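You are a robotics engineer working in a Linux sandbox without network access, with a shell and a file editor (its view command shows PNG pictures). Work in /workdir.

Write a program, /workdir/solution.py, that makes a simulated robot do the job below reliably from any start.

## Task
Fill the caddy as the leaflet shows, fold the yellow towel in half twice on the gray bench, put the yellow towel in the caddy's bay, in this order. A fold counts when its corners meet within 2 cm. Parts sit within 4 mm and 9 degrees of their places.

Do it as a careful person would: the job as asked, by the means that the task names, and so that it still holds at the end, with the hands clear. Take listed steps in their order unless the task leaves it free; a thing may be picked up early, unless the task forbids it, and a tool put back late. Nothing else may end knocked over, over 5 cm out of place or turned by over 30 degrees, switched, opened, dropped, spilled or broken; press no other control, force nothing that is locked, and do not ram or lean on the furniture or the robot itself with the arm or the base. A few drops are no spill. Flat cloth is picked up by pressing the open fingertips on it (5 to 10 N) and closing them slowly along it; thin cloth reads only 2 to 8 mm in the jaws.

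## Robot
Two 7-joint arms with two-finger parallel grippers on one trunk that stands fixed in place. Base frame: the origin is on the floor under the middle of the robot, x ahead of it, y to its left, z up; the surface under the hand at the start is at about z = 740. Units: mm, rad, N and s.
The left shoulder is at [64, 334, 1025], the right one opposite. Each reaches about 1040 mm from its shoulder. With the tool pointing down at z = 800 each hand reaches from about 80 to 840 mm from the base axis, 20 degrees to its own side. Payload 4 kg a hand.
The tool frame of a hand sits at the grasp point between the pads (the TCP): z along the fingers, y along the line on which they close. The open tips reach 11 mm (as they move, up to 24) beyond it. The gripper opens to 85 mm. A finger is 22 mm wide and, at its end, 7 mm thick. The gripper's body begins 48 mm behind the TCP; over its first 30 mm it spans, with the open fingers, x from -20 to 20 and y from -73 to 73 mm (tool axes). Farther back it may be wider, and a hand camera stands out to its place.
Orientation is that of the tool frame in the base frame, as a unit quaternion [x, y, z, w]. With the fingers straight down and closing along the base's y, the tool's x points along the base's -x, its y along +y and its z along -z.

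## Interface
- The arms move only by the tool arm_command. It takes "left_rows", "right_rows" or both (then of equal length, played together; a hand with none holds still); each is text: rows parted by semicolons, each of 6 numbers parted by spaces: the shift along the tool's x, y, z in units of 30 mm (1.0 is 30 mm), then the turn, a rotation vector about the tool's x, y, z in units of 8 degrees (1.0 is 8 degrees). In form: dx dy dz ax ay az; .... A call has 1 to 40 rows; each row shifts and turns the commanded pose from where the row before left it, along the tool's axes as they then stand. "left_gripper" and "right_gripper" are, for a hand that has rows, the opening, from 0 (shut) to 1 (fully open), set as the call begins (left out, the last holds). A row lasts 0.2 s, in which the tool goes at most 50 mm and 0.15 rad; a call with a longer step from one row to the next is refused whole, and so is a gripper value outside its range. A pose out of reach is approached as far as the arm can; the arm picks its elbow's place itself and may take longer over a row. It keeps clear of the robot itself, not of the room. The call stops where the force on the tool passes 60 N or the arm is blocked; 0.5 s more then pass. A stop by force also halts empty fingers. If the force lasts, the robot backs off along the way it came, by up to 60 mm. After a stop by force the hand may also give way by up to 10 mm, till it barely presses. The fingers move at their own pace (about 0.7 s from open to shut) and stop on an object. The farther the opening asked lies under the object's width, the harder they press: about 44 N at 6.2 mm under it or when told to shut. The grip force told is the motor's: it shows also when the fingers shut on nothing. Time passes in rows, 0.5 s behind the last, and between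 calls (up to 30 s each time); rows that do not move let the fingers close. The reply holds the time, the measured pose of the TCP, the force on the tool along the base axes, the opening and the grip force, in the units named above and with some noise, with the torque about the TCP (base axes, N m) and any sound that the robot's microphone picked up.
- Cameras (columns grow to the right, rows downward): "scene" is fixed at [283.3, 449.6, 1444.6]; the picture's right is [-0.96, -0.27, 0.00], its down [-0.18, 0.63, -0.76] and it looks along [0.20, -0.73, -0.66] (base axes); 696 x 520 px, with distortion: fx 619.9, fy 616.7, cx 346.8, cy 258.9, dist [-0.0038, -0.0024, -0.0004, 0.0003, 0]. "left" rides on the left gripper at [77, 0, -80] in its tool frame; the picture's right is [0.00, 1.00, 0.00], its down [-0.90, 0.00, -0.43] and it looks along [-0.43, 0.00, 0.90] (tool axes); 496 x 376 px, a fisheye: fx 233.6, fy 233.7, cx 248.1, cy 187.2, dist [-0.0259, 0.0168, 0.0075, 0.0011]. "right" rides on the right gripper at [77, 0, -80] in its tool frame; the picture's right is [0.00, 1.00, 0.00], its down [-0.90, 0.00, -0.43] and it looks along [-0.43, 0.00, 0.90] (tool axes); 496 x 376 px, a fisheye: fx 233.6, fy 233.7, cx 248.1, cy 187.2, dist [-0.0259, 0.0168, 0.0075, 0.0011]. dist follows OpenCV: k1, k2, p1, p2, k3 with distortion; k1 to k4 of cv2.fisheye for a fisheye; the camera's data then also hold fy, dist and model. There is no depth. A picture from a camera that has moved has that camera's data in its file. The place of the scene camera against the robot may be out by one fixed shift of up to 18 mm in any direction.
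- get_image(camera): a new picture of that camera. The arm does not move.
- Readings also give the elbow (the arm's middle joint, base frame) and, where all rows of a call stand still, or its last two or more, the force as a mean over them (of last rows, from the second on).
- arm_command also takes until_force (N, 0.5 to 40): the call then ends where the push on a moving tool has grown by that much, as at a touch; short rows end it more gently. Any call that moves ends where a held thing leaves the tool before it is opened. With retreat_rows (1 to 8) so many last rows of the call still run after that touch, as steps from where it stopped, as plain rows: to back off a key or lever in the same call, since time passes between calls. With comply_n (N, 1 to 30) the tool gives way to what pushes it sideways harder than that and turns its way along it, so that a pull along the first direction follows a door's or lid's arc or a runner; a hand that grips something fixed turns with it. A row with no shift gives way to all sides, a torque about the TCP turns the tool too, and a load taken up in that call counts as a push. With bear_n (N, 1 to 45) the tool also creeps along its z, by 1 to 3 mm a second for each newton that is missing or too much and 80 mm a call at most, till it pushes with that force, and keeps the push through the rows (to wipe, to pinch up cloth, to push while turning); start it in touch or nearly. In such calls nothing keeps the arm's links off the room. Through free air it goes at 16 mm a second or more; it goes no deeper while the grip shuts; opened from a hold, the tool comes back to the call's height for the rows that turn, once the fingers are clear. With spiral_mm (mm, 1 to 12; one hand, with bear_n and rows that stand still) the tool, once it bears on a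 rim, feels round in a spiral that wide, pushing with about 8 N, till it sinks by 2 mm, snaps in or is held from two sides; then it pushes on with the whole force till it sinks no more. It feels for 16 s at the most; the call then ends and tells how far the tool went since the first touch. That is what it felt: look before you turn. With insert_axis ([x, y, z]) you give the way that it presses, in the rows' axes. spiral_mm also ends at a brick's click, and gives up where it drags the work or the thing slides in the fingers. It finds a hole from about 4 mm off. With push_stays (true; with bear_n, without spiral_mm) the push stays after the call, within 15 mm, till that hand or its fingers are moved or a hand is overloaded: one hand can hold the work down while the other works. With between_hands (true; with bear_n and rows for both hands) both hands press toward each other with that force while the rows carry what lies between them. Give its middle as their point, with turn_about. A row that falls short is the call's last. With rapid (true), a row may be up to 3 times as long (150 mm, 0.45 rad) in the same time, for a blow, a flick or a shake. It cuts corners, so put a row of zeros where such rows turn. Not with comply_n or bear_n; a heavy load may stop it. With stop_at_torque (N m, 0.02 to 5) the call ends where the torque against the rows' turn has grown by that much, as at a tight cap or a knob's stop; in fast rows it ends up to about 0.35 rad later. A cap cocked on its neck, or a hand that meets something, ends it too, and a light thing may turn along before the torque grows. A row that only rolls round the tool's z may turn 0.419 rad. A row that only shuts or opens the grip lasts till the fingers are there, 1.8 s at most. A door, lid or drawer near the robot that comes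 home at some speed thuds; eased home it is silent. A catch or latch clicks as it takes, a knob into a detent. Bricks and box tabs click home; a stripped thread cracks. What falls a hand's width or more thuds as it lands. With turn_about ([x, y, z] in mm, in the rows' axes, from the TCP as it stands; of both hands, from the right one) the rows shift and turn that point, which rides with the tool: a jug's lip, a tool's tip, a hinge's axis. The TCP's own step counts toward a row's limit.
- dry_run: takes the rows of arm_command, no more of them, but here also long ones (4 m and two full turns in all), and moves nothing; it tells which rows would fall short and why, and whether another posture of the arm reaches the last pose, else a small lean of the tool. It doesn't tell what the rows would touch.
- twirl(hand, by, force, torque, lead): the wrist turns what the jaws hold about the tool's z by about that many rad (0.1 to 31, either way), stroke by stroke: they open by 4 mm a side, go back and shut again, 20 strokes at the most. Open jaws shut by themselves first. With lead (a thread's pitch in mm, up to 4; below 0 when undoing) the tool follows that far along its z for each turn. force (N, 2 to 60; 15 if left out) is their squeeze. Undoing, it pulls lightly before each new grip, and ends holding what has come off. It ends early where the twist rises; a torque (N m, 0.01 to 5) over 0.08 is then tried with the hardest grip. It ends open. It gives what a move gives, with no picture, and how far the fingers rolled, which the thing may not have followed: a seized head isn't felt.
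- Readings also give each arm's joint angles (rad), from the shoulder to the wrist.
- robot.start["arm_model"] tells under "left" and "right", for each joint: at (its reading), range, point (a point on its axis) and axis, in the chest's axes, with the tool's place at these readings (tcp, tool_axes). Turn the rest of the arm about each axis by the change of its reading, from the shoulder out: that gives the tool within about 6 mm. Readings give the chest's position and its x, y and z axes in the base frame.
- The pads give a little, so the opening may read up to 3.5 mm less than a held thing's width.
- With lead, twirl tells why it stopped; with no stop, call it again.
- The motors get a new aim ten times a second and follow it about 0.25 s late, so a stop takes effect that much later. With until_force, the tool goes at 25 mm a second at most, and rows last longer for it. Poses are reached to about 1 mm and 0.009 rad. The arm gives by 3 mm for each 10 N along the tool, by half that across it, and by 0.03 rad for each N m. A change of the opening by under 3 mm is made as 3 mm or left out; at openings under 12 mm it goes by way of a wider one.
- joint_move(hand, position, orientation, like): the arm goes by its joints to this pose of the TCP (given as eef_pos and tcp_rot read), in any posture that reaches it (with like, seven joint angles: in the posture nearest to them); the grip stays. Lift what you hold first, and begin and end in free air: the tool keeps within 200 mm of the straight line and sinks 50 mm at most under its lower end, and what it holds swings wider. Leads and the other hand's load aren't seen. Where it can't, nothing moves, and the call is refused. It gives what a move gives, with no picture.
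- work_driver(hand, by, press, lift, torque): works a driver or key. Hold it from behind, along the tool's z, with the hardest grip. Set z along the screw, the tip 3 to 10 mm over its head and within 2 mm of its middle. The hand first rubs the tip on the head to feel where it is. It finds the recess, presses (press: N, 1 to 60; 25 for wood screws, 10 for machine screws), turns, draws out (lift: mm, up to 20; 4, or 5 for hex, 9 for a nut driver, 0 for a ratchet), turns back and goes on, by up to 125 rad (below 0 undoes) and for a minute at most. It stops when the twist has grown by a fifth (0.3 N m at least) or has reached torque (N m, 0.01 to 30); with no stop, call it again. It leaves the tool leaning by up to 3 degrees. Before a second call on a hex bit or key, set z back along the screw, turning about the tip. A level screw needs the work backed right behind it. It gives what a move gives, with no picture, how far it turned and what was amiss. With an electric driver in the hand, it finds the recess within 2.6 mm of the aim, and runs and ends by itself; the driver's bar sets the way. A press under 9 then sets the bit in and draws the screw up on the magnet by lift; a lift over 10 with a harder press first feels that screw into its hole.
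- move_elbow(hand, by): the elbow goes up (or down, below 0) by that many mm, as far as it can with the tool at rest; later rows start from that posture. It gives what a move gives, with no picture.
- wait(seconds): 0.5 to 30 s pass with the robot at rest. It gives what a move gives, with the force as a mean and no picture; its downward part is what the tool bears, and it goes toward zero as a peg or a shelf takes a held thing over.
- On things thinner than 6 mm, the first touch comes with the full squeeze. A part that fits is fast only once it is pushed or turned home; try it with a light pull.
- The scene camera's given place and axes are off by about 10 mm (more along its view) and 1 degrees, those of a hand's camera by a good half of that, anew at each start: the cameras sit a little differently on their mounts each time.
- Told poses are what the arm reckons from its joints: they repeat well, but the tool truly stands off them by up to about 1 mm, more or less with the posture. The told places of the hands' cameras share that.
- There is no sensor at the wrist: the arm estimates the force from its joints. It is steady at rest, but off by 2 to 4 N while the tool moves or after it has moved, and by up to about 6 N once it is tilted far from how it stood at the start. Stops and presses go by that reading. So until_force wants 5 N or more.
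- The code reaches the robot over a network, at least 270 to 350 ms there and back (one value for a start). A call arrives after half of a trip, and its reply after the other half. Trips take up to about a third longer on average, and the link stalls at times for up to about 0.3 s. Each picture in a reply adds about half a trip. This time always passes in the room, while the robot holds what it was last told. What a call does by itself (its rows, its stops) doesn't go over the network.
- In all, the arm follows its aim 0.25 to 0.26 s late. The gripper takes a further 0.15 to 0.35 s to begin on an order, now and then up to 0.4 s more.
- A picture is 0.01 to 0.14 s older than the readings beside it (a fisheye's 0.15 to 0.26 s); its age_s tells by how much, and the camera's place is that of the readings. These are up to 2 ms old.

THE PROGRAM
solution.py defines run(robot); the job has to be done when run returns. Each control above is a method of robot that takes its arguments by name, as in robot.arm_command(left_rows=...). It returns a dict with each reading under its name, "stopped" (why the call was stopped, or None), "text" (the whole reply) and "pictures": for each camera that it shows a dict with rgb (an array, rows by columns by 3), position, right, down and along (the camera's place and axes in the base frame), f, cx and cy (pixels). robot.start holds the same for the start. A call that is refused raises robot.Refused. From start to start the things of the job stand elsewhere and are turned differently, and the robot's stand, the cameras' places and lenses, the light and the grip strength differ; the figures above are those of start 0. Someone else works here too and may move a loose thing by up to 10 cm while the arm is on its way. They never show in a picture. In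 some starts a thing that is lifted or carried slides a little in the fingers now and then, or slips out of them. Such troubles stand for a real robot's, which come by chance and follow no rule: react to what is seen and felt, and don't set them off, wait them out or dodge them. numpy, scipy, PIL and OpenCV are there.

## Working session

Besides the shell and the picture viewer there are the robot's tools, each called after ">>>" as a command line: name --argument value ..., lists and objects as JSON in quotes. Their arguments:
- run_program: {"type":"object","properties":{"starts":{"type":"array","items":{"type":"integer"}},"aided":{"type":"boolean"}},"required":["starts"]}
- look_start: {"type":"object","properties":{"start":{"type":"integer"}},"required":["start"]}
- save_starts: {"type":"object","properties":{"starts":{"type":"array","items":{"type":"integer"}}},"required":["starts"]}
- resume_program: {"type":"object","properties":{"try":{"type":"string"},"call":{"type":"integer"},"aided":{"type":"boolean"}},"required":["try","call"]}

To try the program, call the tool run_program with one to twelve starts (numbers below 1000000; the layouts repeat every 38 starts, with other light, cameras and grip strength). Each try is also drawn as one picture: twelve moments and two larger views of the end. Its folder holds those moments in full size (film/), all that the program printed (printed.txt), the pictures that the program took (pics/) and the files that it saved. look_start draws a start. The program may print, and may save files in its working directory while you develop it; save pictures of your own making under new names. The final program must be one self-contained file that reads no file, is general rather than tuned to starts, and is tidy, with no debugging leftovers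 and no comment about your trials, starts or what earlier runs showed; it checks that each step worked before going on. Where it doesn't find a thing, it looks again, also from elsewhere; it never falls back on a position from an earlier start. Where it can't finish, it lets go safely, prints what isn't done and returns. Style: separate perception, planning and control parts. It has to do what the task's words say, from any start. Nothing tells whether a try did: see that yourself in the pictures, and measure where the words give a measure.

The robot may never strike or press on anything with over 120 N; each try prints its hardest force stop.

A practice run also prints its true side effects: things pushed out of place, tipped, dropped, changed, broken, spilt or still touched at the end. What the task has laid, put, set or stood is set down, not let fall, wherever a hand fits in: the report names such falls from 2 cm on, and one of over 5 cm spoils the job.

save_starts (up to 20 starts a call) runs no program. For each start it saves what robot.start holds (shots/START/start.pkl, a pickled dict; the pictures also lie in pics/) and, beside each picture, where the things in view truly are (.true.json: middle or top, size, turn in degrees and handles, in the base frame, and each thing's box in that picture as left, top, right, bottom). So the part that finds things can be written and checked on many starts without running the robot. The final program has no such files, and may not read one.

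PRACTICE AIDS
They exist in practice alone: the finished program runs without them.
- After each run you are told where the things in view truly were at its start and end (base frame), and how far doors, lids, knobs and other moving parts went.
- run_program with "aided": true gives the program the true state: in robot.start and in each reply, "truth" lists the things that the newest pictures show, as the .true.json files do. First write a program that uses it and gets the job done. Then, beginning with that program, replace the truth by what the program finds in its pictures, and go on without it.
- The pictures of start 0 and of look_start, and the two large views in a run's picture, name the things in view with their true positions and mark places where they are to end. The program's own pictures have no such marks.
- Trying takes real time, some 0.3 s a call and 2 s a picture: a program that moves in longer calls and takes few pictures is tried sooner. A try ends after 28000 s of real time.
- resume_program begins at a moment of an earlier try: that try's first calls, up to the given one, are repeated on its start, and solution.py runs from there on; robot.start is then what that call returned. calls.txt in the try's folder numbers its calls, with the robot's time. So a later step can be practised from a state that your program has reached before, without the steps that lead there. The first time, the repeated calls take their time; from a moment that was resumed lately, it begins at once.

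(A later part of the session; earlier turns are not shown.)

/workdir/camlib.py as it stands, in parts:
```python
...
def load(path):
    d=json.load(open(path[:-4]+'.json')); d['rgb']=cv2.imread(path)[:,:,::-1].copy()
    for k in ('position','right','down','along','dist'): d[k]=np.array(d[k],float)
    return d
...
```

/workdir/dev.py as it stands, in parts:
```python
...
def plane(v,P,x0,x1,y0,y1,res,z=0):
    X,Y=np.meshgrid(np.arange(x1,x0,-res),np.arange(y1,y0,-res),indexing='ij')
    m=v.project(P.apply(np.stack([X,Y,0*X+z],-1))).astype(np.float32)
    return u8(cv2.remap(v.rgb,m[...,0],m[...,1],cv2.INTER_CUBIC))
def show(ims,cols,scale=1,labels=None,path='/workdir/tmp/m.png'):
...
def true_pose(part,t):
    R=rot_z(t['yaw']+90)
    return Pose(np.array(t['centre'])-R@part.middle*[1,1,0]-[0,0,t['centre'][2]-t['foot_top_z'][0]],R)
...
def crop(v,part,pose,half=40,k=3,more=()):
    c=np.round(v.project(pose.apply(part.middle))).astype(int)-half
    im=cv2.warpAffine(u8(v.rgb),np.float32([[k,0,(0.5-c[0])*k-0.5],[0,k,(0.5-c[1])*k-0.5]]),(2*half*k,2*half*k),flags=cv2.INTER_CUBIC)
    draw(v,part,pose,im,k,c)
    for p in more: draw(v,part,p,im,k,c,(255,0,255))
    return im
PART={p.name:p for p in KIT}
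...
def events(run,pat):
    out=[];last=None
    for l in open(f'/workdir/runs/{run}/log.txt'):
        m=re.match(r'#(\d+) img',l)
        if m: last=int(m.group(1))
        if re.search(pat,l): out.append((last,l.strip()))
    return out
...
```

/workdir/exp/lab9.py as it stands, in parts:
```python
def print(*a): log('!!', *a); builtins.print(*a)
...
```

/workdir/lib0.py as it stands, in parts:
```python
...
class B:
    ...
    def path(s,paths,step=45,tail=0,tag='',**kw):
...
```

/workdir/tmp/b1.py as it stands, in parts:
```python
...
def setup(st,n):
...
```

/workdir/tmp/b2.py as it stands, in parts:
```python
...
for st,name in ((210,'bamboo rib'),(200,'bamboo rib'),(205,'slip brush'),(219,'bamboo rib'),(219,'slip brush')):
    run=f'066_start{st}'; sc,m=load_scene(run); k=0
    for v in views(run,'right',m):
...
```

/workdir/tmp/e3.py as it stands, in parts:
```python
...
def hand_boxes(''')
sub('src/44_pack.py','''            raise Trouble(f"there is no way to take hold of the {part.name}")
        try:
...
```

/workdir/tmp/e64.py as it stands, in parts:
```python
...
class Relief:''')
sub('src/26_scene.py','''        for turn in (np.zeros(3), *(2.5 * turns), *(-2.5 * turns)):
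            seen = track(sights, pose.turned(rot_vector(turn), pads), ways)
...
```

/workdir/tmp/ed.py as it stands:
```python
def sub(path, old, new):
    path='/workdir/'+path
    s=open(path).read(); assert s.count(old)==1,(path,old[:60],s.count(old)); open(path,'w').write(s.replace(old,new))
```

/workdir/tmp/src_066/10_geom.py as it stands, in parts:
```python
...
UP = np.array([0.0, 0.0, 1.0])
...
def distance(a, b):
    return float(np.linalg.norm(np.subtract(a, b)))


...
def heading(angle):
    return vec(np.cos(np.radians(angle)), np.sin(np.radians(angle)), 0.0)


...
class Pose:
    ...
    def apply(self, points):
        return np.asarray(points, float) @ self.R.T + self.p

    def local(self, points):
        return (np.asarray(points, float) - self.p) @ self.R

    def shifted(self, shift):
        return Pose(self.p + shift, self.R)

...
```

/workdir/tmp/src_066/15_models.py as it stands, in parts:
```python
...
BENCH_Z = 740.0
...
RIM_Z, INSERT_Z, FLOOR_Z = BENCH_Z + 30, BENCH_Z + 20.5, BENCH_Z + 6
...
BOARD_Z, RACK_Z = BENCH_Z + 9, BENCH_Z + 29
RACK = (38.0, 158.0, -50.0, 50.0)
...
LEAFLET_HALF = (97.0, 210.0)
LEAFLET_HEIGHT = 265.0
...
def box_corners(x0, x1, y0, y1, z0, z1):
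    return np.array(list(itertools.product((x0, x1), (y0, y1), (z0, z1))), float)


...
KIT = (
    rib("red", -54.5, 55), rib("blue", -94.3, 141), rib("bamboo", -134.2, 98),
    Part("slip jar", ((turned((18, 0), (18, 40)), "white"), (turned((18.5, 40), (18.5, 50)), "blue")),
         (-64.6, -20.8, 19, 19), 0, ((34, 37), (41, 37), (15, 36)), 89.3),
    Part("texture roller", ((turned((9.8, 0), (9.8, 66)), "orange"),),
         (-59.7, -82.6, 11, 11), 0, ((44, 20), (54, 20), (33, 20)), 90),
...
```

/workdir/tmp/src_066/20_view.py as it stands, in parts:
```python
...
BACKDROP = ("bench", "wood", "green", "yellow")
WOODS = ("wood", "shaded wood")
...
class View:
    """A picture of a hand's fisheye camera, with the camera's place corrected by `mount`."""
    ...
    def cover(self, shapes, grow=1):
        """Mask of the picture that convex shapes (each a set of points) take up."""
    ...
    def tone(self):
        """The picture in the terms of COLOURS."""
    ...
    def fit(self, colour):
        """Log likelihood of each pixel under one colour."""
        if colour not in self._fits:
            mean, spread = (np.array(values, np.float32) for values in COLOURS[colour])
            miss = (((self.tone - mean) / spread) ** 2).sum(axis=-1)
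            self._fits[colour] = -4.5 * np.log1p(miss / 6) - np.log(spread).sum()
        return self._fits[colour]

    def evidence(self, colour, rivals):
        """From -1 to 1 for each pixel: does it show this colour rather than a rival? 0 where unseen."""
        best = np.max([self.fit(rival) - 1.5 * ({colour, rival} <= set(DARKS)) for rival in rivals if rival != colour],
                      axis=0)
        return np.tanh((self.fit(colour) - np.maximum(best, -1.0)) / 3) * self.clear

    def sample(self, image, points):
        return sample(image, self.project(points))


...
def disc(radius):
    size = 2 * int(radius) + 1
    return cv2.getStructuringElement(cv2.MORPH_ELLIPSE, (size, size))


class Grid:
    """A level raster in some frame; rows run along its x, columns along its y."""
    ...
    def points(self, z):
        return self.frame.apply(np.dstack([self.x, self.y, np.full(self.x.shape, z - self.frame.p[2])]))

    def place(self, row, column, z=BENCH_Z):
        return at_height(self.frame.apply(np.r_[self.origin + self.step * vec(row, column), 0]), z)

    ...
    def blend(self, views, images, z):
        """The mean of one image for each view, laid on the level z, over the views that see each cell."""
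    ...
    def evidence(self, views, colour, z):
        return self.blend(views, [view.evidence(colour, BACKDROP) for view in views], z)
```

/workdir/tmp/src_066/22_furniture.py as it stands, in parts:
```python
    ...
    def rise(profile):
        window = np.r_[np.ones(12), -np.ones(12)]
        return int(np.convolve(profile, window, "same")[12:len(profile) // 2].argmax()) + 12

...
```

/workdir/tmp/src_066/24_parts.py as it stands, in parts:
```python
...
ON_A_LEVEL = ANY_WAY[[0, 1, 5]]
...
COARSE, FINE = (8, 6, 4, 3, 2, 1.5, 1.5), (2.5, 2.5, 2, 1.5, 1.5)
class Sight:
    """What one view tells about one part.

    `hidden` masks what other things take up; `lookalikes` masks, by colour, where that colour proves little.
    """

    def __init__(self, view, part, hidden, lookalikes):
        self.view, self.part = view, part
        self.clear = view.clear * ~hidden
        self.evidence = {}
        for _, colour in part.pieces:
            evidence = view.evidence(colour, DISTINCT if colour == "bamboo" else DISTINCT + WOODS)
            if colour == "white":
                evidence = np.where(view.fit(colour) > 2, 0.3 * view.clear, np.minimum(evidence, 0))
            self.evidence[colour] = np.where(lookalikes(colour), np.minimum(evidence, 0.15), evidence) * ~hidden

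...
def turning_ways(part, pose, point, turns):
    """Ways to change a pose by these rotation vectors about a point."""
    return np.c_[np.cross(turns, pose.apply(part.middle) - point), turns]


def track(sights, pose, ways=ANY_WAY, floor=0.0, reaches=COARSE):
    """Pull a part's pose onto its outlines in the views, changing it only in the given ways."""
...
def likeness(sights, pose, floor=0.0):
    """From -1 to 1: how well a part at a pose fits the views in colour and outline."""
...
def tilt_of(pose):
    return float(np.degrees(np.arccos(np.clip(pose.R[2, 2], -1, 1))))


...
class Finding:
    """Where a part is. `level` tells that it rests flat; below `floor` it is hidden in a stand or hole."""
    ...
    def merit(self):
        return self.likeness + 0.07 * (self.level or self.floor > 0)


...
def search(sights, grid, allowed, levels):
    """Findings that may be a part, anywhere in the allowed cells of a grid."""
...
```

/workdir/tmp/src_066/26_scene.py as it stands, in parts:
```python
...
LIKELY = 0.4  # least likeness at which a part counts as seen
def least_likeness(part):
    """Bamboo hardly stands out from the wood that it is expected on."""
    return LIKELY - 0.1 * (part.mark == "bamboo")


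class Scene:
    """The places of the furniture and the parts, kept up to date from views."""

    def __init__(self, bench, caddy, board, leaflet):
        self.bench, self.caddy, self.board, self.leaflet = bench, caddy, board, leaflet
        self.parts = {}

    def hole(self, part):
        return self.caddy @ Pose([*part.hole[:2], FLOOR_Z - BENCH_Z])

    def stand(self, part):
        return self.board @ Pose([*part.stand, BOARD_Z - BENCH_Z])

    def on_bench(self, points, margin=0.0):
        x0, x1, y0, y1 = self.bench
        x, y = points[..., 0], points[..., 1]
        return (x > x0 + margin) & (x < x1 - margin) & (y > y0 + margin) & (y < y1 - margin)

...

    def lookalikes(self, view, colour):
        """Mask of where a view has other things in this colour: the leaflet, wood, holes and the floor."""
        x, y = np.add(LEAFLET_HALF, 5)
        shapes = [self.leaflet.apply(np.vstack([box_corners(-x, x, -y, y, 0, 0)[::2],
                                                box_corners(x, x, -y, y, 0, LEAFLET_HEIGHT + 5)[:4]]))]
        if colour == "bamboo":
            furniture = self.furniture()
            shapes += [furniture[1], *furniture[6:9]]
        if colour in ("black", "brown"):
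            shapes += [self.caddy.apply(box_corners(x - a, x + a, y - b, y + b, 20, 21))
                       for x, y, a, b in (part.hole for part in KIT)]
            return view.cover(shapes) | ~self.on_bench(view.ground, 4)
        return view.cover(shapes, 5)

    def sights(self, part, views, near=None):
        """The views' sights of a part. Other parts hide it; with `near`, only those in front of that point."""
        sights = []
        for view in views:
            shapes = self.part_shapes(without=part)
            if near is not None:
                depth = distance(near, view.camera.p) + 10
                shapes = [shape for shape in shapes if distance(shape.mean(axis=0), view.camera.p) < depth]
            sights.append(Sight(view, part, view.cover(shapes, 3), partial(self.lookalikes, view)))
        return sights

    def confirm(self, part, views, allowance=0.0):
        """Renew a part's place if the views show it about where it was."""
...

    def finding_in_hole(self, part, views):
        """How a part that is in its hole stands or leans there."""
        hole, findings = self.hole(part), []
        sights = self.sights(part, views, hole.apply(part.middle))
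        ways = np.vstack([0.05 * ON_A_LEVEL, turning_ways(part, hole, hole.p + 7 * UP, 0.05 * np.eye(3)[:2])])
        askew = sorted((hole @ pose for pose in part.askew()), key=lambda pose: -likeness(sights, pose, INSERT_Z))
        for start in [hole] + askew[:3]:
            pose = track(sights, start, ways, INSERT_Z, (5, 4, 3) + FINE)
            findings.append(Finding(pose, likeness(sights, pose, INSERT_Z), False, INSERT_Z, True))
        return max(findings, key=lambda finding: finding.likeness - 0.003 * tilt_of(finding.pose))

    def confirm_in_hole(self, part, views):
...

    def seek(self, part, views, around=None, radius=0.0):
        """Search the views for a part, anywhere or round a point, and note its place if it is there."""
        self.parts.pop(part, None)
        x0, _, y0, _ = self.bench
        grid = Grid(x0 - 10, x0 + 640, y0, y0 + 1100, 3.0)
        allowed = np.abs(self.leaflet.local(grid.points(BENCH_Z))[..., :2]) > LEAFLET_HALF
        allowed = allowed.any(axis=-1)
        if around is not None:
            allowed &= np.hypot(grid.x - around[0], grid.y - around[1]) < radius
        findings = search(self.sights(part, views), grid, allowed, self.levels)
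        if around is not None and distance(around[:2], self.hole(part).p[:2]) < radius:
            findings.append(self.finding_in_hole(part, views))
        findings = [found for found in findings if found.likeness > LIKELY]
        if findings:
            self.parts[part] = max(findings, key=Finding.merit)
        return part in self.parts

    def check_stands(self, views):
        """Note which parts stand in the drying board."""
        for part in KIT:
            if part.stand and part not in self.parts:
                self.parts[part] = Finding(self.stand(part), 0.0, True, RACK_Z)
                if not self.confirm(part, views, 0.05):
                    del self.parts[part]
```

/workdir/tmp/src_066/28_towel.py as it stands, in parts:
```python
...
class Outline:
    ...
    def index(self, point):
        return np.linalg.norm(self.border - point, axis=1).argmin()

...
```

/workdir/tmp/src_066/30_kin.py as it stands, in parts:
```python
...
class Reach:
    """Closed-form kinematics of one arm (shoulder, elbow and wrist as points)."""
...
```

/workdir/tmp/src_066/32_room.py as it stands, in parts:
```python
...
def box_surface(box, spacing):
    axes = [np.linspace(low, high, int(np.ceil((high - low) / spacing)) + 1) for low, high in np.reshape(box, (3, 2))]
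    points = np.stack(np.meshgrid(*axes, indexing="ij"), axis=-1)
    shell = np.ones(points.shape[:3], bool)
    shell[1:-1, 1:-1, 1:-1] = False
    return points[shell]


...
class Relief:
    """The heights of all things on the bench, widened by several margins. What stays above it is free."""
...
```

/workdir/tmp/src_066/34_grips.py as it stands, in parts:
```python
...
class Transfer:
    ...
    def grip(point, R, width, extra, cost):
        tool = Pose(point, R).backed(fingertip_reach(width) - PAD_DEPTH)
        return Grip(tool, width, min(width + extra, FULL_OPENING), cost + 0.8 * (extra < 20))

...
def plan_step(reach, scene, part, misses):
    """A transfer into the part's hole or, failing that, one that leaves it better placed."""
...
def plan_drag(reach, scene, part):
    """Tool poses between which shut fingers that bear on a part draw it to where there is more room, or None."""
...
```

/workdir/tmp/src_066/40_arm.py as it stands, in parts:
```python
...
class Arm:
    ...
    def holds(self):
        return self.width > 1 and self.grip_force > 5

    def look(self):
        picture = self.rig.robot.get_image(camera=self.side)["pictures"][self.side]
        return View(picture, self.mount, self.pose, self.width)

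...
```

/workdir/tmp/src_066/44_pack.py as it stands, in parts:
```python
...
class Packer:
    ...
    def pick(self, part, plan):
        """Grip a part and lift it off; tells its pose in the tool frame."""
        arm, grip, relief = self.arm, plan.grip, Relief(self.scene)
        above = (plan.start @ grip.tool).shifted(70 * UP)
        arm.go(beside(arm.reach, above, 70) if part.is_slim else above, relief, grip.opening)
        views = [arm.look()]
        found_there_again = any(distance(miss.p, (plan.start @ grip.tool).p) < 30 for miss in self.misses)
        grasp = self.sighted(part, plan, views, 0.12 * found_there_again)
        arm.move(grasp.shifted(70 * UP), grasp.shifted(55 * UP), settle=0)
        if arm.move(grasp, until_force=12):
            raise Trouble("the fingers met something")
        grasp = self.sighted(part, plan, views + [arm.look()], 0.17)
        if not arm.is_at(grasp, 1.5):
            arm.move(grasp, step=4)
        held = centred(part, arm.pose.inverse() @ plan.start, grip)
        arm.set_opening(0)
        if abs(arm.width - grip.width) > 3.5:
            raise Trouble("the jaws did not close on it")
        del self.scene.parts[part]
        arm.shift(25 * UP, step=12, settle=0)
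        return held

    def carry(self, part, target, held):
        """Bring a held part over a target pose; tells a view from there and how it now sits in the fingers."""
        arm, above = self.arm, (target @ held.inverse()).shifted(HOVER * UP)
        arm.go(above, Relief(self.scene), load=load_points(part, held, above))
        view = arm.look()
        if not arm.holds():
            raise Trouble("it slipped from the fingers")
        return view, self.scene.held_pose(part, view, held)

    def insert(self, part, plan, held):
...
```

View /workdir/tmp/m.png

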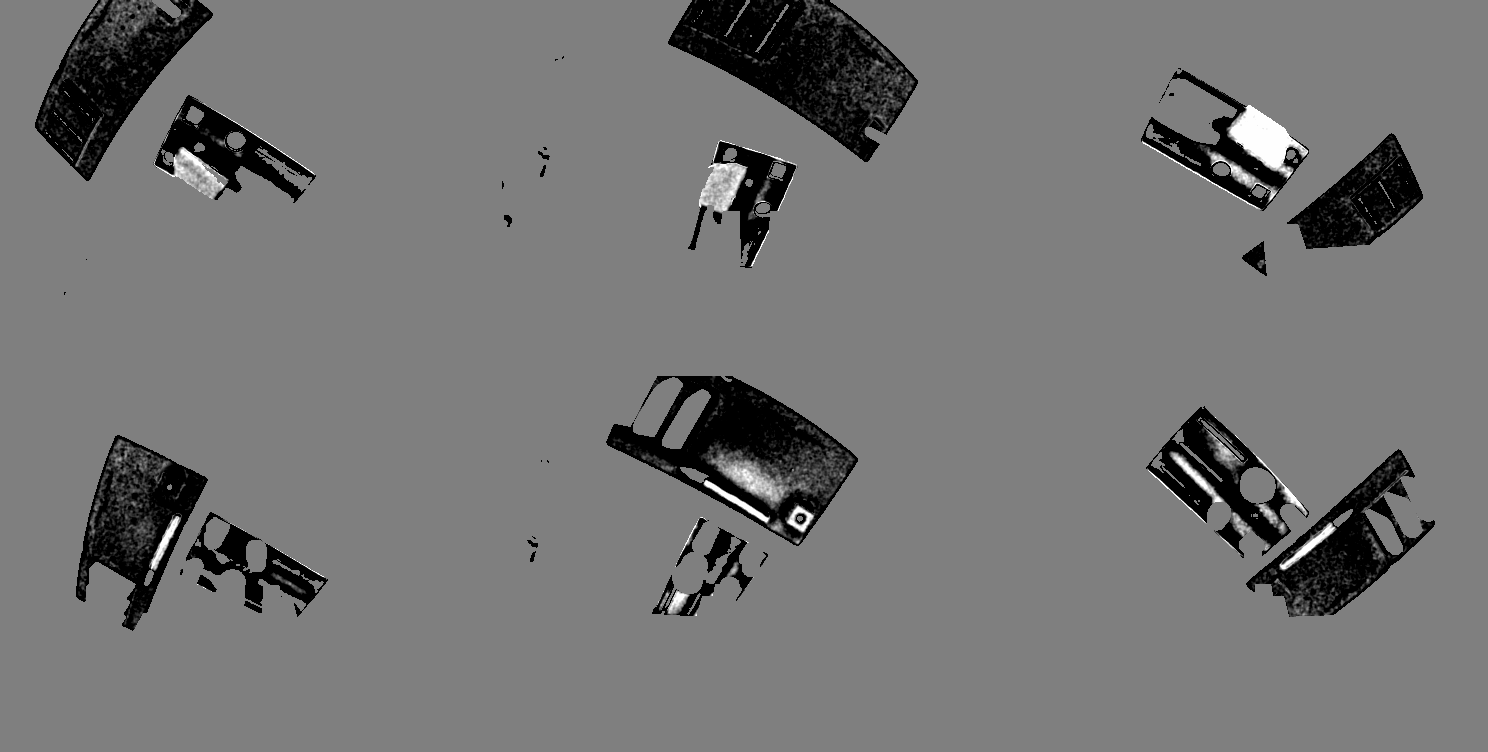

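```bash
cd /workdir; cat tmp/ed.py; cat > tmp/e1.py <<'E'
import sys; sys.path.insert(0,'/workdir/tmp')
from ed import sub
sub('src/20_view.py','''    def sample(self, image, points):
''','''    def yellowness(self, mask):
        """From -1 to 1: is a pixel yellower than most are under a mask, and not for lying in their shade?"""
        usual = self.tone[mask & (self.clear > 0) & (self.fit("wood") > 0)]
        if len(usual) < 200:
            return -self.clear
        red, blue, light = cv2.split(self.tone - np.median(usual, axis=0))
        return np.clip(np.minimum(-(red + blue) / 0.03 - 1, light / 0.1 + 2), -1, 1)

    def sample(self, image, points):
''')
sub('src/24_parts.py','''    `hidden` masks what other things take up; `lookalikes` masks, by colour, where that colour proves little.
    """

    def __init__(self, view, part, hidden, lookalikes):''','''    `hidden` masks what other things take up; `proof` tells, by colour, how much that colour proves at each pixel.
    """

    def __init__(self, view, part, hidden, proof):''')
sub('src/24_parts.py','''np.where(lookalikes(colour), np.minimum(evidence, 0.15), evidence) * ~hidden''','''np.minimum(evidence, proof(colour)) * ~hidden''')
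sub('src/26_scene.py','''    def lookalikes(self, view, colour):
        """Mask of where a view has other things in this colour: the leaflet, wood, holes and the floor."""
        x, y = np.add(LEAFLET_HALF, 5)
        shapes = [self.leaflet.apply(np.vstack([box_corners(-x, x, -y, y, 0, 0)[::2],
                                                box_corners(x, x, -y, y, 0, LEAFLET_HEIGHT + 5)[:4]]))]
        if colour == "bamboo":
            furniture = self.furniture()
            shapes += [furniture[1], *furniture[6:9]]
        if colour in ("black", "brown"):
            shapes += [self.caddy.apply(box_corners(x - a, x + a, y - b, y + b, 20, 21))
                       for x, y, a, b in (part.hole for part in KIT)]
            return view.cover(shapes) | ~self.on_bench(view.ground, 4)
        return view.cover(shapes, 5)
''','''    def proof(self, view, colour):
        """What a colour proves at each pixel: little where the leaflet, wood, holes or the floor have it too."""
        x, y = np.add(LEAFLET_HALF, 5)
        leaflet = self.leaflet.apply(np.vstack([box_corners(-x, x, -y, y, 0, 0)[::2],
                                                box_corners(x, x, -y, y, 0, LEAFLET_HEIGHT + 5)[:4]]))
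        if colour in ("black", "brown"):
            holes = [self.caddy.apply(box_corners(x - a, x + a, y - b, y + b, 20, 21))
                     for x, y, a, b in (part.hole for part in KIT)]
            proof = ~view.cover([leaflet] + holes) & self.on_bench(view.ground, 4)
        else:
            proof = ~view.cover([leaflet], 5)
        if colour == "bamboo":
            furniture = self.furniture()
            wood = view.cover([furniture[1], *furniture[6:9]], 5)
            proof = np.where(wood, view.yellowness(wood), proof)
        return np.maximum(np.float32(proof), 0.15)
''')
sub('src/26_scene.py','partial(self.lookalikes, view)','partial(self.proof, view)')
sub('src/26_scene.py','''        self.parts = {}
''','''        self.parts = {}
        self.empty_grasps = []  # (part, point) wherever the jaws have shut on nothing
''')
sub('src/26_scene.py','''    def finding_in_hole(self, part, views):
        """How a part that is in its hole stands or leans there."""
        hole, findings = self.hole(part), []
        sights = self.sights(part, views, hole.apply(part.middle))
        ways = np.vstack([0.05 * ON_A_LEVEL, turning_ways(part, hole, hole.p + 7 * UP, 0.05 * np.eye(3)[:2])])
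        askew = sorted((hole @ pose for pose in part.askew()), key=lambda pose: -likeness(sights, pose, INSERT_Z))
        for start in [hole] + askew[:3]:
            pose = track(sights, start, ways, INSERT_Z, (5, 4, 3) + FINE)
            findings.append(Finding(pose, likeness(sights, pose, INSERT_Z), False, INSERT_Z, True))
        return max(findings, key=lambda finding: finding.likeness - 0.003 * tilt_of(finding.pose))
''','''    def finding_in_socket(self, part, views, socket, rim, doubt):
        """How a part stands or leans in a hole or stand; `doubt` scales how far that may be out of place."""
        sights, findings = self.sights(part, views, socket.apply(part.middle)), []
        ways = np.vstack([doubt * ON_A_LEVEL, turning_ways(part, socket, socket.p + 7 * UP, 0.05 * np.eye(3)[:2])])
        askew = sorted((socket @ pose for pose in part.askew()), key=lambda pose: -likeness(sights, pose, rim))
        for start in [socket] + askew[:3]:
            pose = track(sights, start, ways, rim, (5, 4, 3) + FINE)
            findings.append(Finding(pose, likeness(sights, pose, rim), False, rim, True))
        return max(findings, key=lambda finding: finding.likeness - 0.003 * tilt_of(finding.pose))

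    def finding_in_hole(self, part, views):
        return self.finding_in_socket(part, views, self.hole(part), INSERT_Z, 0.05)
''')
sub('src/26_scene.py','''        allowed = allowed.any(axis=-1)
        if around is not None:
            allowed &= np.hypot(grid.x - around[0], grid.y - around[1]) < radius
        findings = search(self.sights(part, views), grid, allowed, self.levels)
        if around is not None and distance(around[:2], self.hole(part).p[:2]) < radius:
            findings.append(self.finding_in_hole(part, views))
        findings = [found for found in findings if found.likeness > LIKELY]
        if findings:
''','''        allowed = allowed.any(axis=-1)
        if part.mark == "bamboo":
            allowed &= ~round_towel(grid, views)
        if around is not None:
            allowed &= np.hypot(grid.x - around[0], grid.y - around[1]) < radius
        options = [(found, LIKELY) for found in search(self.sights(part, views), grid, allowed, self.levels)]
        if around is not None and distance(around[:2], self.hole(part).p[:2]) < radius:
            options.append((self.finding_in_hole(part, views), LIKELY))
        if around is not None and part.stand and distance(around[:2], self.stand(part).p[:2]) < radius:
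            options.append((self.finding_in_socket(part, views, self.stand(part), RACK_Z, 0.3), least_likeness(part)))
        for found, _ in options:
            found.likeness -= 0.15 * sum(missed is part and distance(point, found.pose.apply(part.middle)) < 20
                                         for missed, point in self.empty_grasps)
        findings = [found for found, least in options if found.likeness > least]
        if findings:
''')
sub('src/26_scene.py','''class Scene:
''','''def round_towel(grid, views):
    """The cells of a grid on and beside the towel, whose folds look like bamboo."""
    yellow = [view.evidence("yellow", BACKDROP + WOODS + ("bamboo",)) for view in views]
    cloth = cv2.morphologyEx(np.uint8(grid.blend(views, yellow, BENCH_Z + 10) > 0.2), cv2.MORPH_OPEN, disc(3))
    return cv2.dilate(cloth, disc(45 / grid.step)) > 0


class Scene:
''')
sub('src/44_pack.py','''views + [arm.look()], 0.17)''','''views + [arm.look()], 0.3 if part.is_slim else 0.17)''')
sub('src/44_pack.py','''        if abs(arm.width - grip.width) > 3.5:
''','''        if not arm.holds():
            self.scene.empty_grasps.append((part, plan.start.apply(part.middle)))
        if abs(arm.width - grip.width) > 3.5:
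''')
E
python3 tmp/e1.py; grep -n "lookalikes" src/* exp/_fh.py; grep -n -A4 "def holds" src/40_arm.py
cat > tmp/b4.py <<'E'
import sys; sys.path.insert(0,'/workdir')
from dev import *
from tmp.b1 import setup
import time
for st,name,ns,r in ((210,'bamboo rib',(138,140,142),170),(205,'slip brush',(145,147,149),170),(200,'slip brush',(133,135,137),170),(210,'slip brush',(66,68,71),170),(210,'slip brush',(77,79,81),60),(210,'bamboo rib',(159,161,163,165,167),None),(205,'slip brush',(151,153,155),None),(210,'slip brush',(74,84,93),None),(200,'slip brush',(139,141,149,157,165),None),(200,'bamboo rib',(86,88,90),170)):
    sc,V,T=setup(st,ns[-1]); p=PART[name]; vs=[V[n] for n in ns]; c=np.array(T[name]['centre'],float)
    t0=time.time(); ok=sc.seek(p,vs,c+[20,-20,0] if r else None,r or 0); f=sc.parts.get(p)
    print(st,name,ns,ok,f and ('%.2f'%f.likeness,f.level,f.floor,f.pose.apply(p.middle)-c,'%.0f/%d'%(tilt_of(f.pose),T[name]['tilt'])),'%.1fs'%(time.time()-t0))
E
time python3 tmp/b4.py
```

```text
def sub(path, old, new):
    path='/workdir/'+path
    s=open(path).read(); assert s.count(old)==1,(path,old[:60],s.count(old)); open(path,'w').write(s.replace(old,new))
src/28_towel.py:98:    others = scene.lookalikes(view, "bamboo") | view.cover(scene.part_shapes(), 3)
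42:    def holds(self):
43-        return self.width > 1 and self.grip_force > 5
44-
45-    def look(self):
46-        picture = self.rig.robot.get_image(camera=self.side)["pictures"][self.side]
210 bamboo rib (138, 140, 142) True ('0.58', True, 0.0, array([-0.2, -0.3, -1.5]), '90/90') 5.1s
205 slip brush (145, 147, 149) True ('0.52', True, 0.0, array([-2.2, -0.7, -0.4]), '90/90') 7.6s
200 slip brush (133, 135, 137) True ('0.45', False, 769.0, array([ 1. , -1.6, -0.1]), '4/4') 7.4s
210 slip brush (66, 68, 71) True ('0.45', False, 769.0, array([-0.5, -0.3,  0. ]), '1/0') 7.1s
210 slip brush (77, 79, 81) True ('0.43', False, 769.0, array([-0.4, -0.1,  0. ]), '0/0') 8.3s
210 bamboo rib (159, 161, 163, 165, 167) True ('0.65', False, 0.0, array([-0. , -0.2,  2.4]), '90/90') 4.4s
205 slip brush (151, 153, 155) True ('0.46', True, 0.0, array([-1.5,  4.4, -0.4]), '90/90') 3.9s
210 slip brush (74, 84, 93) True ('0.42', True, 0.0, array([158.4, 512.1, -73.4]), '90/0') 3.2s
200 slip brush (139, 141, 149, 157, 165) False None 4.1s
200 bamboo rib (86, 88, 90) True ('0.55', True, 0.0, array([ 0.7, -0.5,  0. ]), '90/90') 3.7s
real	1m4.819s
user	1m4.245s
sys	0m0.720s
```

```bash
cd /workdir; cat > tmp/e2.py <<'E'
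import sys,re; sys.path.insert(0,'/workdir/tmp')
from ed import sub
s=open('/workdir/src/26_scene.py').read(); o=open('/workdir/tmp/src_066/26_scene.py').read()
a=s.index('    def proof('); b=s.index('    def sights(')
old=o[o.index('    def lookalikes('):o.index('    def sights(')]
new=old+'''    def proof(self, view, colour):
        """What a colour proves at each pixel: little among its lookalikes, but lit bamboo is yellower than wood."""
        alike = self.lookalikes(view, colour)
        least = np.maximum(view.yellowness(alike), 0.15) if colour == "bamboo" else 0.15
        return np.float32(np.where(alike, least, 1))

'''
open('/workdir/src/26_scene.py','w').write(s[:a]+new+s[b:])
sub('src/26_scene.py','''        if around is not None and part.stand and distance(around[:2], self.stand(part).p[:2]) < radius:
''','''        if part.stand and (around is None or distance(around[:2], self.stand(part).p[:2]) < radius):
''')
E
python3 tmp/e2.py
cat > tmp/b5.py <<'E'
import sys; sys.path.insert(0,'/workdir')
from dev import *
from tmp.b1 import setup
ims=[]
for st,name,ns in ((210,'slip brush',(74,84,93)),(200,'slip brush',(139,141,149,157,165)),(210,'bamboo rib',(138,140,142)),(210,'bamboo rib',(66,68,71))):
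    sc,V,T=setup(st,ns[-1]); p=PART[name]; vs=[V[n] for n in ns]; c=np.array(T[name]['centre'],float)
    x0,_,y0,_=sc.bench; grid=Grid(x0-10,x0+640,y0,y0+1100,3.0)
    im=np.dstack([grid.blend(vs,[v.rgb[...,k] for v in vs],750) for k in range(3)]); m=round_towel(grid,vs); im[m,2]=255
    ok=sc.seek(p,vs); f=sc.parts.get(p)
    if f: q=(f.pose.apply(p.middle)[:2]-grid.origin)/3; cv2.circle(im,(int(q[1]),int(q[0])),6,(255,0,0),1)
    print(st,name,ns,ok,f and ('%.2f'%f.likeness,f.level,f.floor,f.pose.apply(p.middle)-c))
    ims.append(im)
show(ims,2,2)
E
time python3 tmp/b5.py
```

```text
210 slip brush (74, 84, 93) True ('0.48', False, 769.0, array([-0.1,  0. ,  0. ]))
200 slip brush (139, 141, 149, 157, 165) True ('0.47', False, 769.0, array([ 0.8, -2.1, -0.1]))
210 bamboo rib (138, 140, 142) True ('0.58', True, 0.0, array([-0.2, -0.3, -1.5]))
210 bamboo rib (66, 68, 71) True ('0.47', False, 0.0, array([ 36.9,   1.6, -12.4]))
real	0m22.108s
user	0m21.733s
sys	0m0.556s
```

View /workdir/tmp/m.png

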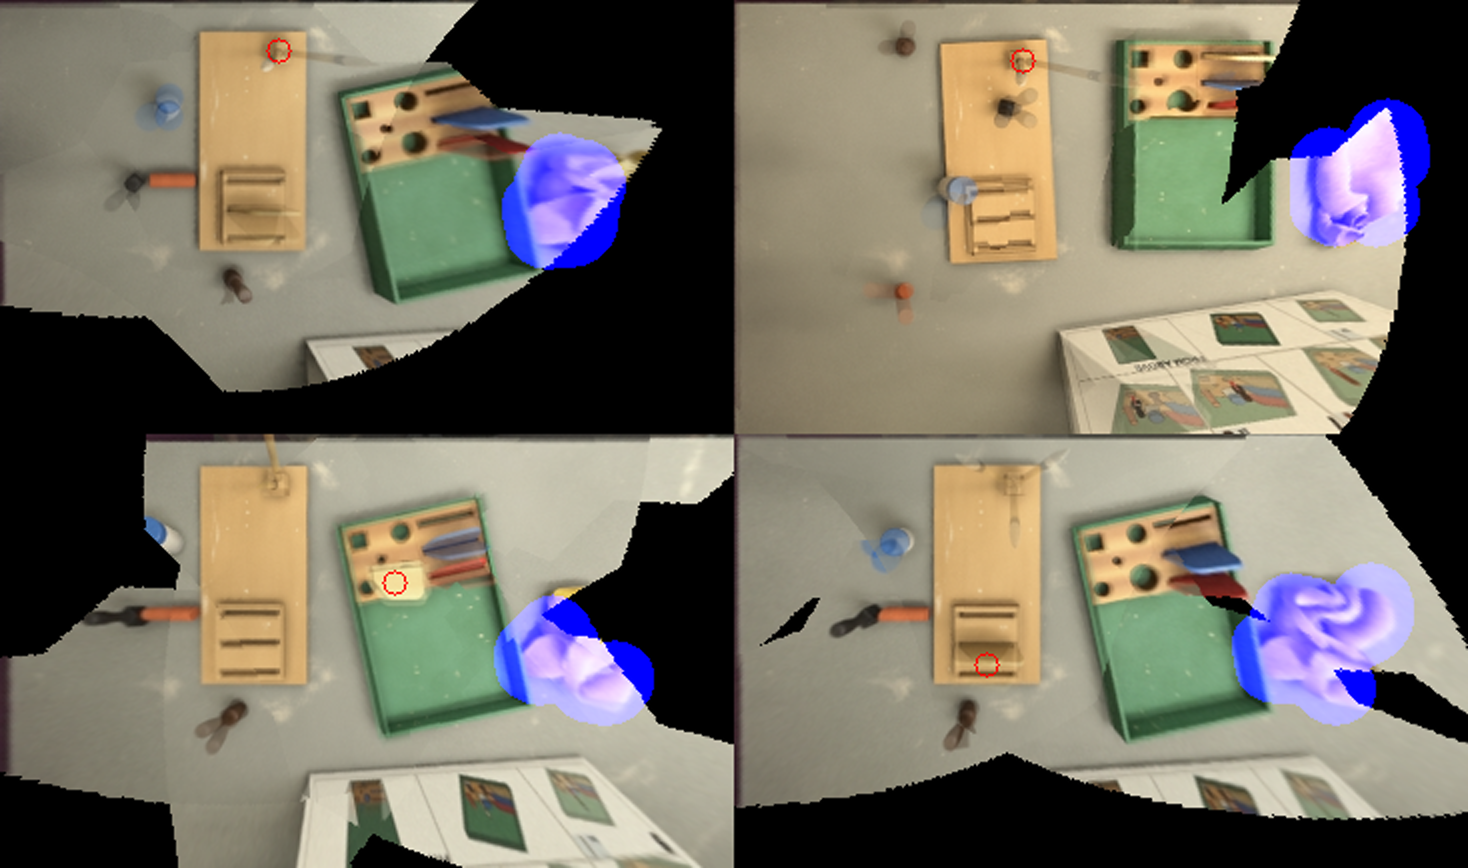

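```bash
cd /workdir; cat > tmp/e3.py <<'E'
import sys,re; sys.path.insert(0,'/workdir/tmp')
from ed import sub
s=open('/workdir/src/26_scene.py').read()
a=s.index('    def seek('); b=s.index('    def check_stands(')
new='''    def doubt(self, part, found):
        """What speaks against a finding: that it reaches into the rack, or that the jaws have shut on nothing there."""
        x, y, z = self.board.local(found.pose.apply(part.vertices)).T
        x0, x1, y0, y1 = RACK
        in_rack = not found.floor and (np.min([x - x0, x1 - x, y - y0, y1 - y, RACK_Z - BENCH_Z - z], axis=0) > 6).any()
        middle = found.pose.apply(part.middle)
        return 0.15 * (in_rack + sum(missed is part and distance(at, middle) < 20 for missed, at in self.empty_grasps))

    def seek(self, part, views, around=None, radius=0.0):
        """Search the views for a part, anywhere or round a point, and note its place if it is there."""
        self.parts.pop(part, None)
        x0, _, y0, _ = self.bench
        grid = Grid(x0 - 10, x0 + 640, y0, y0 + 1100, 3.0)
        allowed = (np.abs(self.leaflet.local(grid.points(BENCH_Z))[..., :2]) > LEAFLET_HALF).any(axis=-1)
        if part.mark == "bamboo":
            allowed &= ~round_towel(grid, views)
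        if around is not None:
            allowed &= np.hypot(grid.x - around[0], grid.y - around[1]) < radius
        options = [(found, LIKELY) for found in search(self.sights(part, views), grid, allowed, self.levels)]
        if around is not None and distance(around[:2], self.hole(part).p[:2]) < radius:
            options.append((self.finding_in_hole(part, views), LIKELY))
        if part.stand and (around is None or distance(around[:2], self.stand(part).p[:2]) < radius):
            options.append((self.finding_in_socket(part, views, self.stand(part), RACK_Z, 0.3), least_likeness(part)))
        findings = [found for found, least in options if found.likeness - self.doubt(part, found) > least]
        if findings:
            self.parts[part] = max(findings, key=lambda found: found.merit() - self.doubt(part, found))
        return part in self.parts

'''
open('/workdir/src/26_scene.py','w').write(s[:a]+new+s[b:])
sub('src/26_scene.py','''socket, rim, doubt):
        """How a part stands or leans in a hole or stand; `doubt` scales how far that may be out of place."""''','''socket, rim, play):
        """How a part stands or leans in a hole or stand; `play` scales how far that may be out of place."""''')
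sub('src/26_scene.py','doubt * ON_A_LEVEL','play * ON_A_LEVEL')
E
python3 tmp/e3.py
cat > tmp/b6.py <<'E'
import sys; sys.path.insert(0,'/workdir')
import dev
from dev import *
from tmp.b1 import setup
sc,V,T=setup(210,71); p=PART['bamboo rib']; print(sc.seek(p,[V[n] for n in (66,68,71)]), sc.parts[p].likeness, sc.parts[p].pose.apply(p.middle)-T[p.name]['centre'])
yl=View.yellowness
def both(f):
    out=[]
    for y in (lambda s,m:-s.clear, yl):
        View.yellowness=y; out.append(f())
    return out
for st in (200,205,210,219):
    run=f'066_start{st}'; sc,V,T=setup(st,10**4); ns=sorted(V)
    for name in ('bamboo rib','slip brush'):
        p=PART[name]
        # survey
        sc,_,T0=setup(st,9); 
        def f():
            sc.parts[p]=Finding(sc.stand(p),0,True,RACK_Z); sc.confirm(p,[V[n] for n in ns[:4]],0.05); q=sc.parts[p]
            return '%.2f %s'%(q.likeness,q.pose.apply(p.middle)-T0[name]['centre'])
        print(st,name,'survey',*both(f))
    # release view pairs of any part: the bamboo parts' holes, full or empty
    for n,_ in events(run,'> confirm_in_hole')[:5]:
        k=ns.index(n); vs=[V[ns[k-1]],V[n]]; sc,_,T=setup(st,n) if 0 else (sc,0,0)
        TT={}
        for j in ns:
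            if j<=n: TT.update(V[j].truth)
        sc.parts={q:Finding(true_pose(q,TT[q.name]),.5,True) for q in KIT if TT[q.name]['tilt']<9}
        for name in ('bamboo rib','slip brush'):
            p=PART[name]; c=np.array(TT[name]['centre'],float); there=distance(c,sc.hole(p).apply(p.middle))<15
            def f():
                q=sc.finding_in_hole(p,vs); return '%.2f'%q.likeness+(' %s %.1f/%d'%(q.pose.apply(p.middle)-c,tilt_of(q.pose),TT[name]['tilt']) if there else '')
            print('   ',st,n,name,'THERE' if there else 'empty',*both(f))
E
time python3 tmp/b6.py
```

```text
True 0.3919917996324348 [-9.  -1.6  7.2]
200 bamboo rib survey 0.46 [-0.1 -2.1  0.2] 0.51 [-0.1 -2.1  0.2]
200 slip brush survey 0.48 [ 0.8 -1.5  0. ] 0.50 [ 0.8 -1.5  0. ]
    200 127 bamboo rib THERE 0.45 [ 0.8 -0.9  0.2] 1.7/0 0.50 [ 0.8 -0.9  0.2] 1.7/0
    200 127 slip brush empty 0.07 0.10
    200 215 bamboo rib THERE 0.37 [ 0.9 -0.8  0.2] 1.2/0 0.44 [ 0.9 -0.8  0.2] 1.2/0
    200 215 slip brush empty 0.18 0.24
205 bamboo rib survey 0.48 [ 0.6 -0.1  0.2] 0.54 [ 0.6 -0.1  0.2]
205 slip brush survey 0.41 [ 0.6 -0.3  0. ] 0.43 [ 0.6 -0.3  0. ]
    205 74 bamboo rib empty 0.04 0.04
    205 74 slip brush empty 0.15 0.19
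    205 130 bamboo rib empty 0.10 0.20
    205 130 slip brush empty 0.08 0.08
    205 236 bamboo rib empty -0.00 0.02
    205 236 slip brush empty 0.11 0.16
210 bamboo rib survey 0.37 [-0.1  0.1  0.2] 0.42 [-0.1  0.1  0.2]
210 slip brush survey 0.43 [0.1 0.5 0. ] 0.47 [0.1 0.5 0. ]
    210 230 bamboo rib empty 0.09 0.01
    210 230 slip brush empty 0.07 0.08
219 bamboo rib survey 0.54 [-0.3 -1.4  0.2] 0.69 [-0.3 -1.4  0.2]
219 slip brush survey 0.37 [-0.9 -0.4  0. ] 0.40 [-0.9 -0.4  0. ]
    219 87 bamboo rib THERE 0.41 [ 1.1 -2.4  0.2] 7.5/0 0.49 [ 1.2 -2.3  0.2] 7.5/0
    219 87 slip brush THERE 0.43 [-0.2 -0.1  0. ] 0.5/0 0.47 [-0.2 -0.1  0. ] 0.5/0
    219 164 bamboo rib THERE 0.48 [-1.1 -1.2  0.2] 0.7/0 0.54 [-1.1 -1.2  0.2] 0.7/0
    219 164 slip brush THERE 0.46 [-0.3  0.1  0. ] 0.3/0 0.51 [-0.3  0.1  0. ] 0.3/0
real	0m23.456s
user	0m22.655s
sys	0m0.984s
```

```bash
cd /workdir; python3 - <<'E'
import sys; sys.path.insert(0,'/workdir/tmp')
from ed import sub
sub('src/26_scene.py','LIKELY - 0.1 * (part.mark','LIKELY - 0.08 * (part.mark')
E
sed -n 276,290p runs/066_start205/log.txt | cut -c1-140; grep -n "reach\b.*=\|Reach(" tmp/mc.py | head -5; sed -n 1,30p src/30_kin.py
```

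```text
!! DROP red rib 5/12 t418.7 caddy [  32.1 -159.9   24. ] board [52.3 46.2 24. ] tilt 90
!! red rib: dropped on purpose
  #191 arm_c t420.6 r788 r[ 519.9 -496.2  883.7] F[ 0.1 -1.4  1.6] w15.9/0 q[ 0.9  1.6 -0.6  1.1 -0.7] {'right_gripper': 0.19} 
  #192 arm_c t421.8 r789 r[ 519.2 -496.1  904.3] F[ 1.1 -0.5  2.1] w15.9/0 q[ 0.9  1.6 -0.6  1.1 -0.7]  
  #193 move_ t423.8 r791 r[ 519.9 -495.6  904.4] F[ 1.2 -1.3  1.5] w15.9/0 q[ 0.4  1.6 -0.3  1.  -1. ] {'by': 32.19} 
  #194 arm_c t426.6 r795 r[ 464.7 -457.1  980.3] F[ 0.3 -0.5 -0.1] w15.9/0 q[ 0.7  1.7 -0.3  1.2 -2. ]  
#195 img right
  #196 arm_c t430.8 r801 r[ 542.6 -535.1  980. ] F[-2.2  0.7  3. ] w15.9/0 q[ 0.3  1.3 -0.2  1.3 -0.5]  
#197 img right
  #198 arm_c t435.4 r806 r[ 526.8 -445.5  980.1] F[-0.9 -0.9  0.7] w15.9/0 q[-0.1  1.5  0.1  1.2  1. ]  
#199 img right
> seek red rib True 0.79 err[ 0.6 -0.7 -1. ] tilt 93.9/90 yaw -20.7
!! FAILED there is no way to take hold of the red rib
>> PLAN blue rib 1.7 [ 636.6 -579.8  799.3] -90/0 -> [ 420.3 -325.1  796.3] -90/0 28
  #200 arm_c t444.0 r819 r[ 566.5 -580.6  869.2] F[-0.4 -1.1  0.5] w28.1/0 q[ 0.4  1.3 -0.3  1.1 -0.9] {'right_gripper': 0.33} 
12:    st=pickle.load(open(f'shots/{i}/start.pkl','rb')); reach=Reach(st['arm_model']['right'],np.array(st['chest position'],float))
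# ============================================================================
# Planning: the arm's reach
# ============================================================================

class Reach:
    """Closed-form kinematics of one arm (shoulder, elbow and wrist as points)."""

    def __init__(self, model, chest):
        points = np.array(model["point"], float) + chest
        self.limit = np.array(model["range"], float)[:, 1]
        self.shoulder = at_height(points[0], points[1][2])
        self.upper = distance(points[3], points[1])
        self.fore = distance(points[5], points[3])
        self.hand = distance(np.add(model["tcp"], chest), points[5])
        mirror = np.sign(model["axis"][0][2])
        self.sign = vec(mirror, 1, -mirror, 1, -mirror, 1, -mirror)

    def joints(self, p, R, swivel=0.0):
        """Joint angles for tool poses (n, 3) and (n, 3, 3), and the wrist's span."""
        to_wrist = p - self.hand * R[:, :, 2] - self.shoulder
        span = np.linalg.norm(to_wrist, axis=1)
        along = to_wrist / span[:, None]
        d = np.clip(span, self.upper - self.fore + 1, self.upper + self.fore - 0.1)
        rise = np.arccos((self.upper ** 2 + d ** 2 - self.fore ** 2) / (2 * self.upper * d))[:, None]
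        above = unit(UP - along * along[:, 2:])
        out = np.cos(swivel) * above + np.sin(swivel) * np.cross(along, above)
        upper = np.cos(rise) * along + np.sin(rise) * out
        fore = unit(along * d[:, None] - self.upper * upper)
        hinge = unit(np.cross(upper, fore))
        wrist = np.stack([np.cross(hinge, fore), hinge, fore], axis=1) @ R
```

```bash
cd /workdir; cat > tmp/b7.py <<'E'
import sys; sys.path.insert(0,'/workdir')
from dev import *
from tmp.b1 import setup
st=pickle.load(open('shots/15/start.pkl','rb')); reach=Reach(st['arm_model']['right'],np.array(st['chest position'],float))
sc,V,T=setup(205,199); p=PART['red rib']; vs=[V[n] for n in (195,197,199)]
print(sc.seek(p,vs,np.array(T[p.name]['centre'],float),170)); f=sc.parts[p]; print(f.likeness,f.level,sc.board.local(f.pose.apply(p.middle)),f.pose.R.round(2).tolist())
show([crop(v,p,f.pose,70,3) for v in vs],3,1)
relief=Relief(sc,without=p); pose=f.pose; surface=box_surface(p.bounds,8)
for d in range(0,360,40):
    shift=25*heading(d); print(d,relief.rise([pose.shifted(s*shift) for s in np.linspace(0,1,6)],surface)[0])
print(plan_drag(reach,sc,p), plan_step(reach,sc,p,[]))
E
python3 tmp/b7.py
```

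```text
True
0.7842590819026694 False [52.4 44.7 23. ] [[-0.07, -0.3, 0.95], [0.01, 0.95, 0.3], [-1.0, 0.03, -0.07]]
0 [12.  46.5 46.5 46.1 45.7 45.4]
40 [12.  46.5 46.5 46.5 46.  46. ]
80 [12.  12.  12.  12.  40.5 46.5]
120 [12. 12. 12. 12. 12. 12.]
160 [12. 12. 12. 12. 12. 12.]
200 [12. 12. 12. 12. 12. 12.]
240 [12. 12. 12. 12. 12. 12.]
280 [12.  12.  12.  12.  40.5 46.5]
320 [12.  46.5 46.5 46.5 46.1 46. ]
None None
```

View /workdir/tmp/m.png

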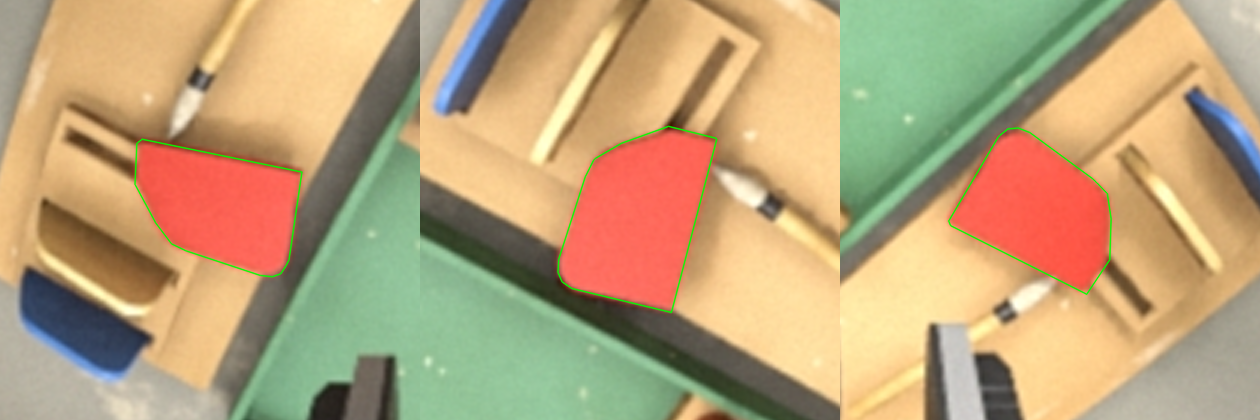

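```bash
cd /workdir; cat > tmp/b8.py <<'E'
import sys; sys.path.insert(0,'/workdir')
from dev import *
from tmp.b1 import setup
sc,V,T=setup(205,199); print({k:(t.get('centre'),t.get('size')) for k,t in T.items() if 'board' in k or 'rib' in k})
sc,V,T=setup(210,142); ims=[]
for z in (17,21,25,29):
    ims.append(np.mean([plane(V[n],sc.board,20,175,-65,65,0.5,z) for n in (138,142)],0))
sc,V,T=setup(205,149)
for z in (17,21,25,29):
    ims.append(np.mean([plane(V[n],sc.board,-170,-100,5,75,0.25,z) for n in (145,147,151)],0))
show(ims,4,1.2,[17,21,25,29]*2)
E
python3 tmp/b8.py; grep -n "RACK_Z" src/*.py | cut -c1-170
```

```text
{'bamboo rib': ([593.0, -580.0, 776.0], [80.0, 6.0, 55.0]), 'blue rib': ([636.0, -580.0, 776.0], [80.0, 6.0, 55.0]), 'red rib': ([547.0, -535.0, 764.0], [80.0, 6.0, 55.0]), 'drying board': ([495.0, -580.0, 754.0], [160.0, 330.0, 29.0])}
src/15_models.py:20:BOARD_Z, RACK_Z = BENCH_Z + 9, BENCH_Z + 29
src/22_furniture.py:174:    layers += [np.maximum(grid.evidence(views, colour, RACK_Z + 15), 0) for colour in ("red", "blue")]
src/26_scene.py:63:        board = [(-x, x, -y, y, BOARD_Z), (*RACK, RACK_Z), (*BRUSH_BLOCK, RACK_Z)]
src/26_scene.py:116:        if part.is_blade and old.floor == RACK_Z:
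src/26_scene.py:186:        in_rack = not found.floor and (np.min([x - x0, x1 - x, y - y0, y1 - y, RACK_Z - BENCH_Z - z], axis=0) > 6).any()
src/26_scene.py:204:            options.append((self.finding_in_socket(part, views, self.stand(part), RACK_Z, 0.3), least_likeness(part)))
src/26_scene.py:214:                self.parts[part] = Finding(self.stand(part), 0.0, True, RACK_Z)
```

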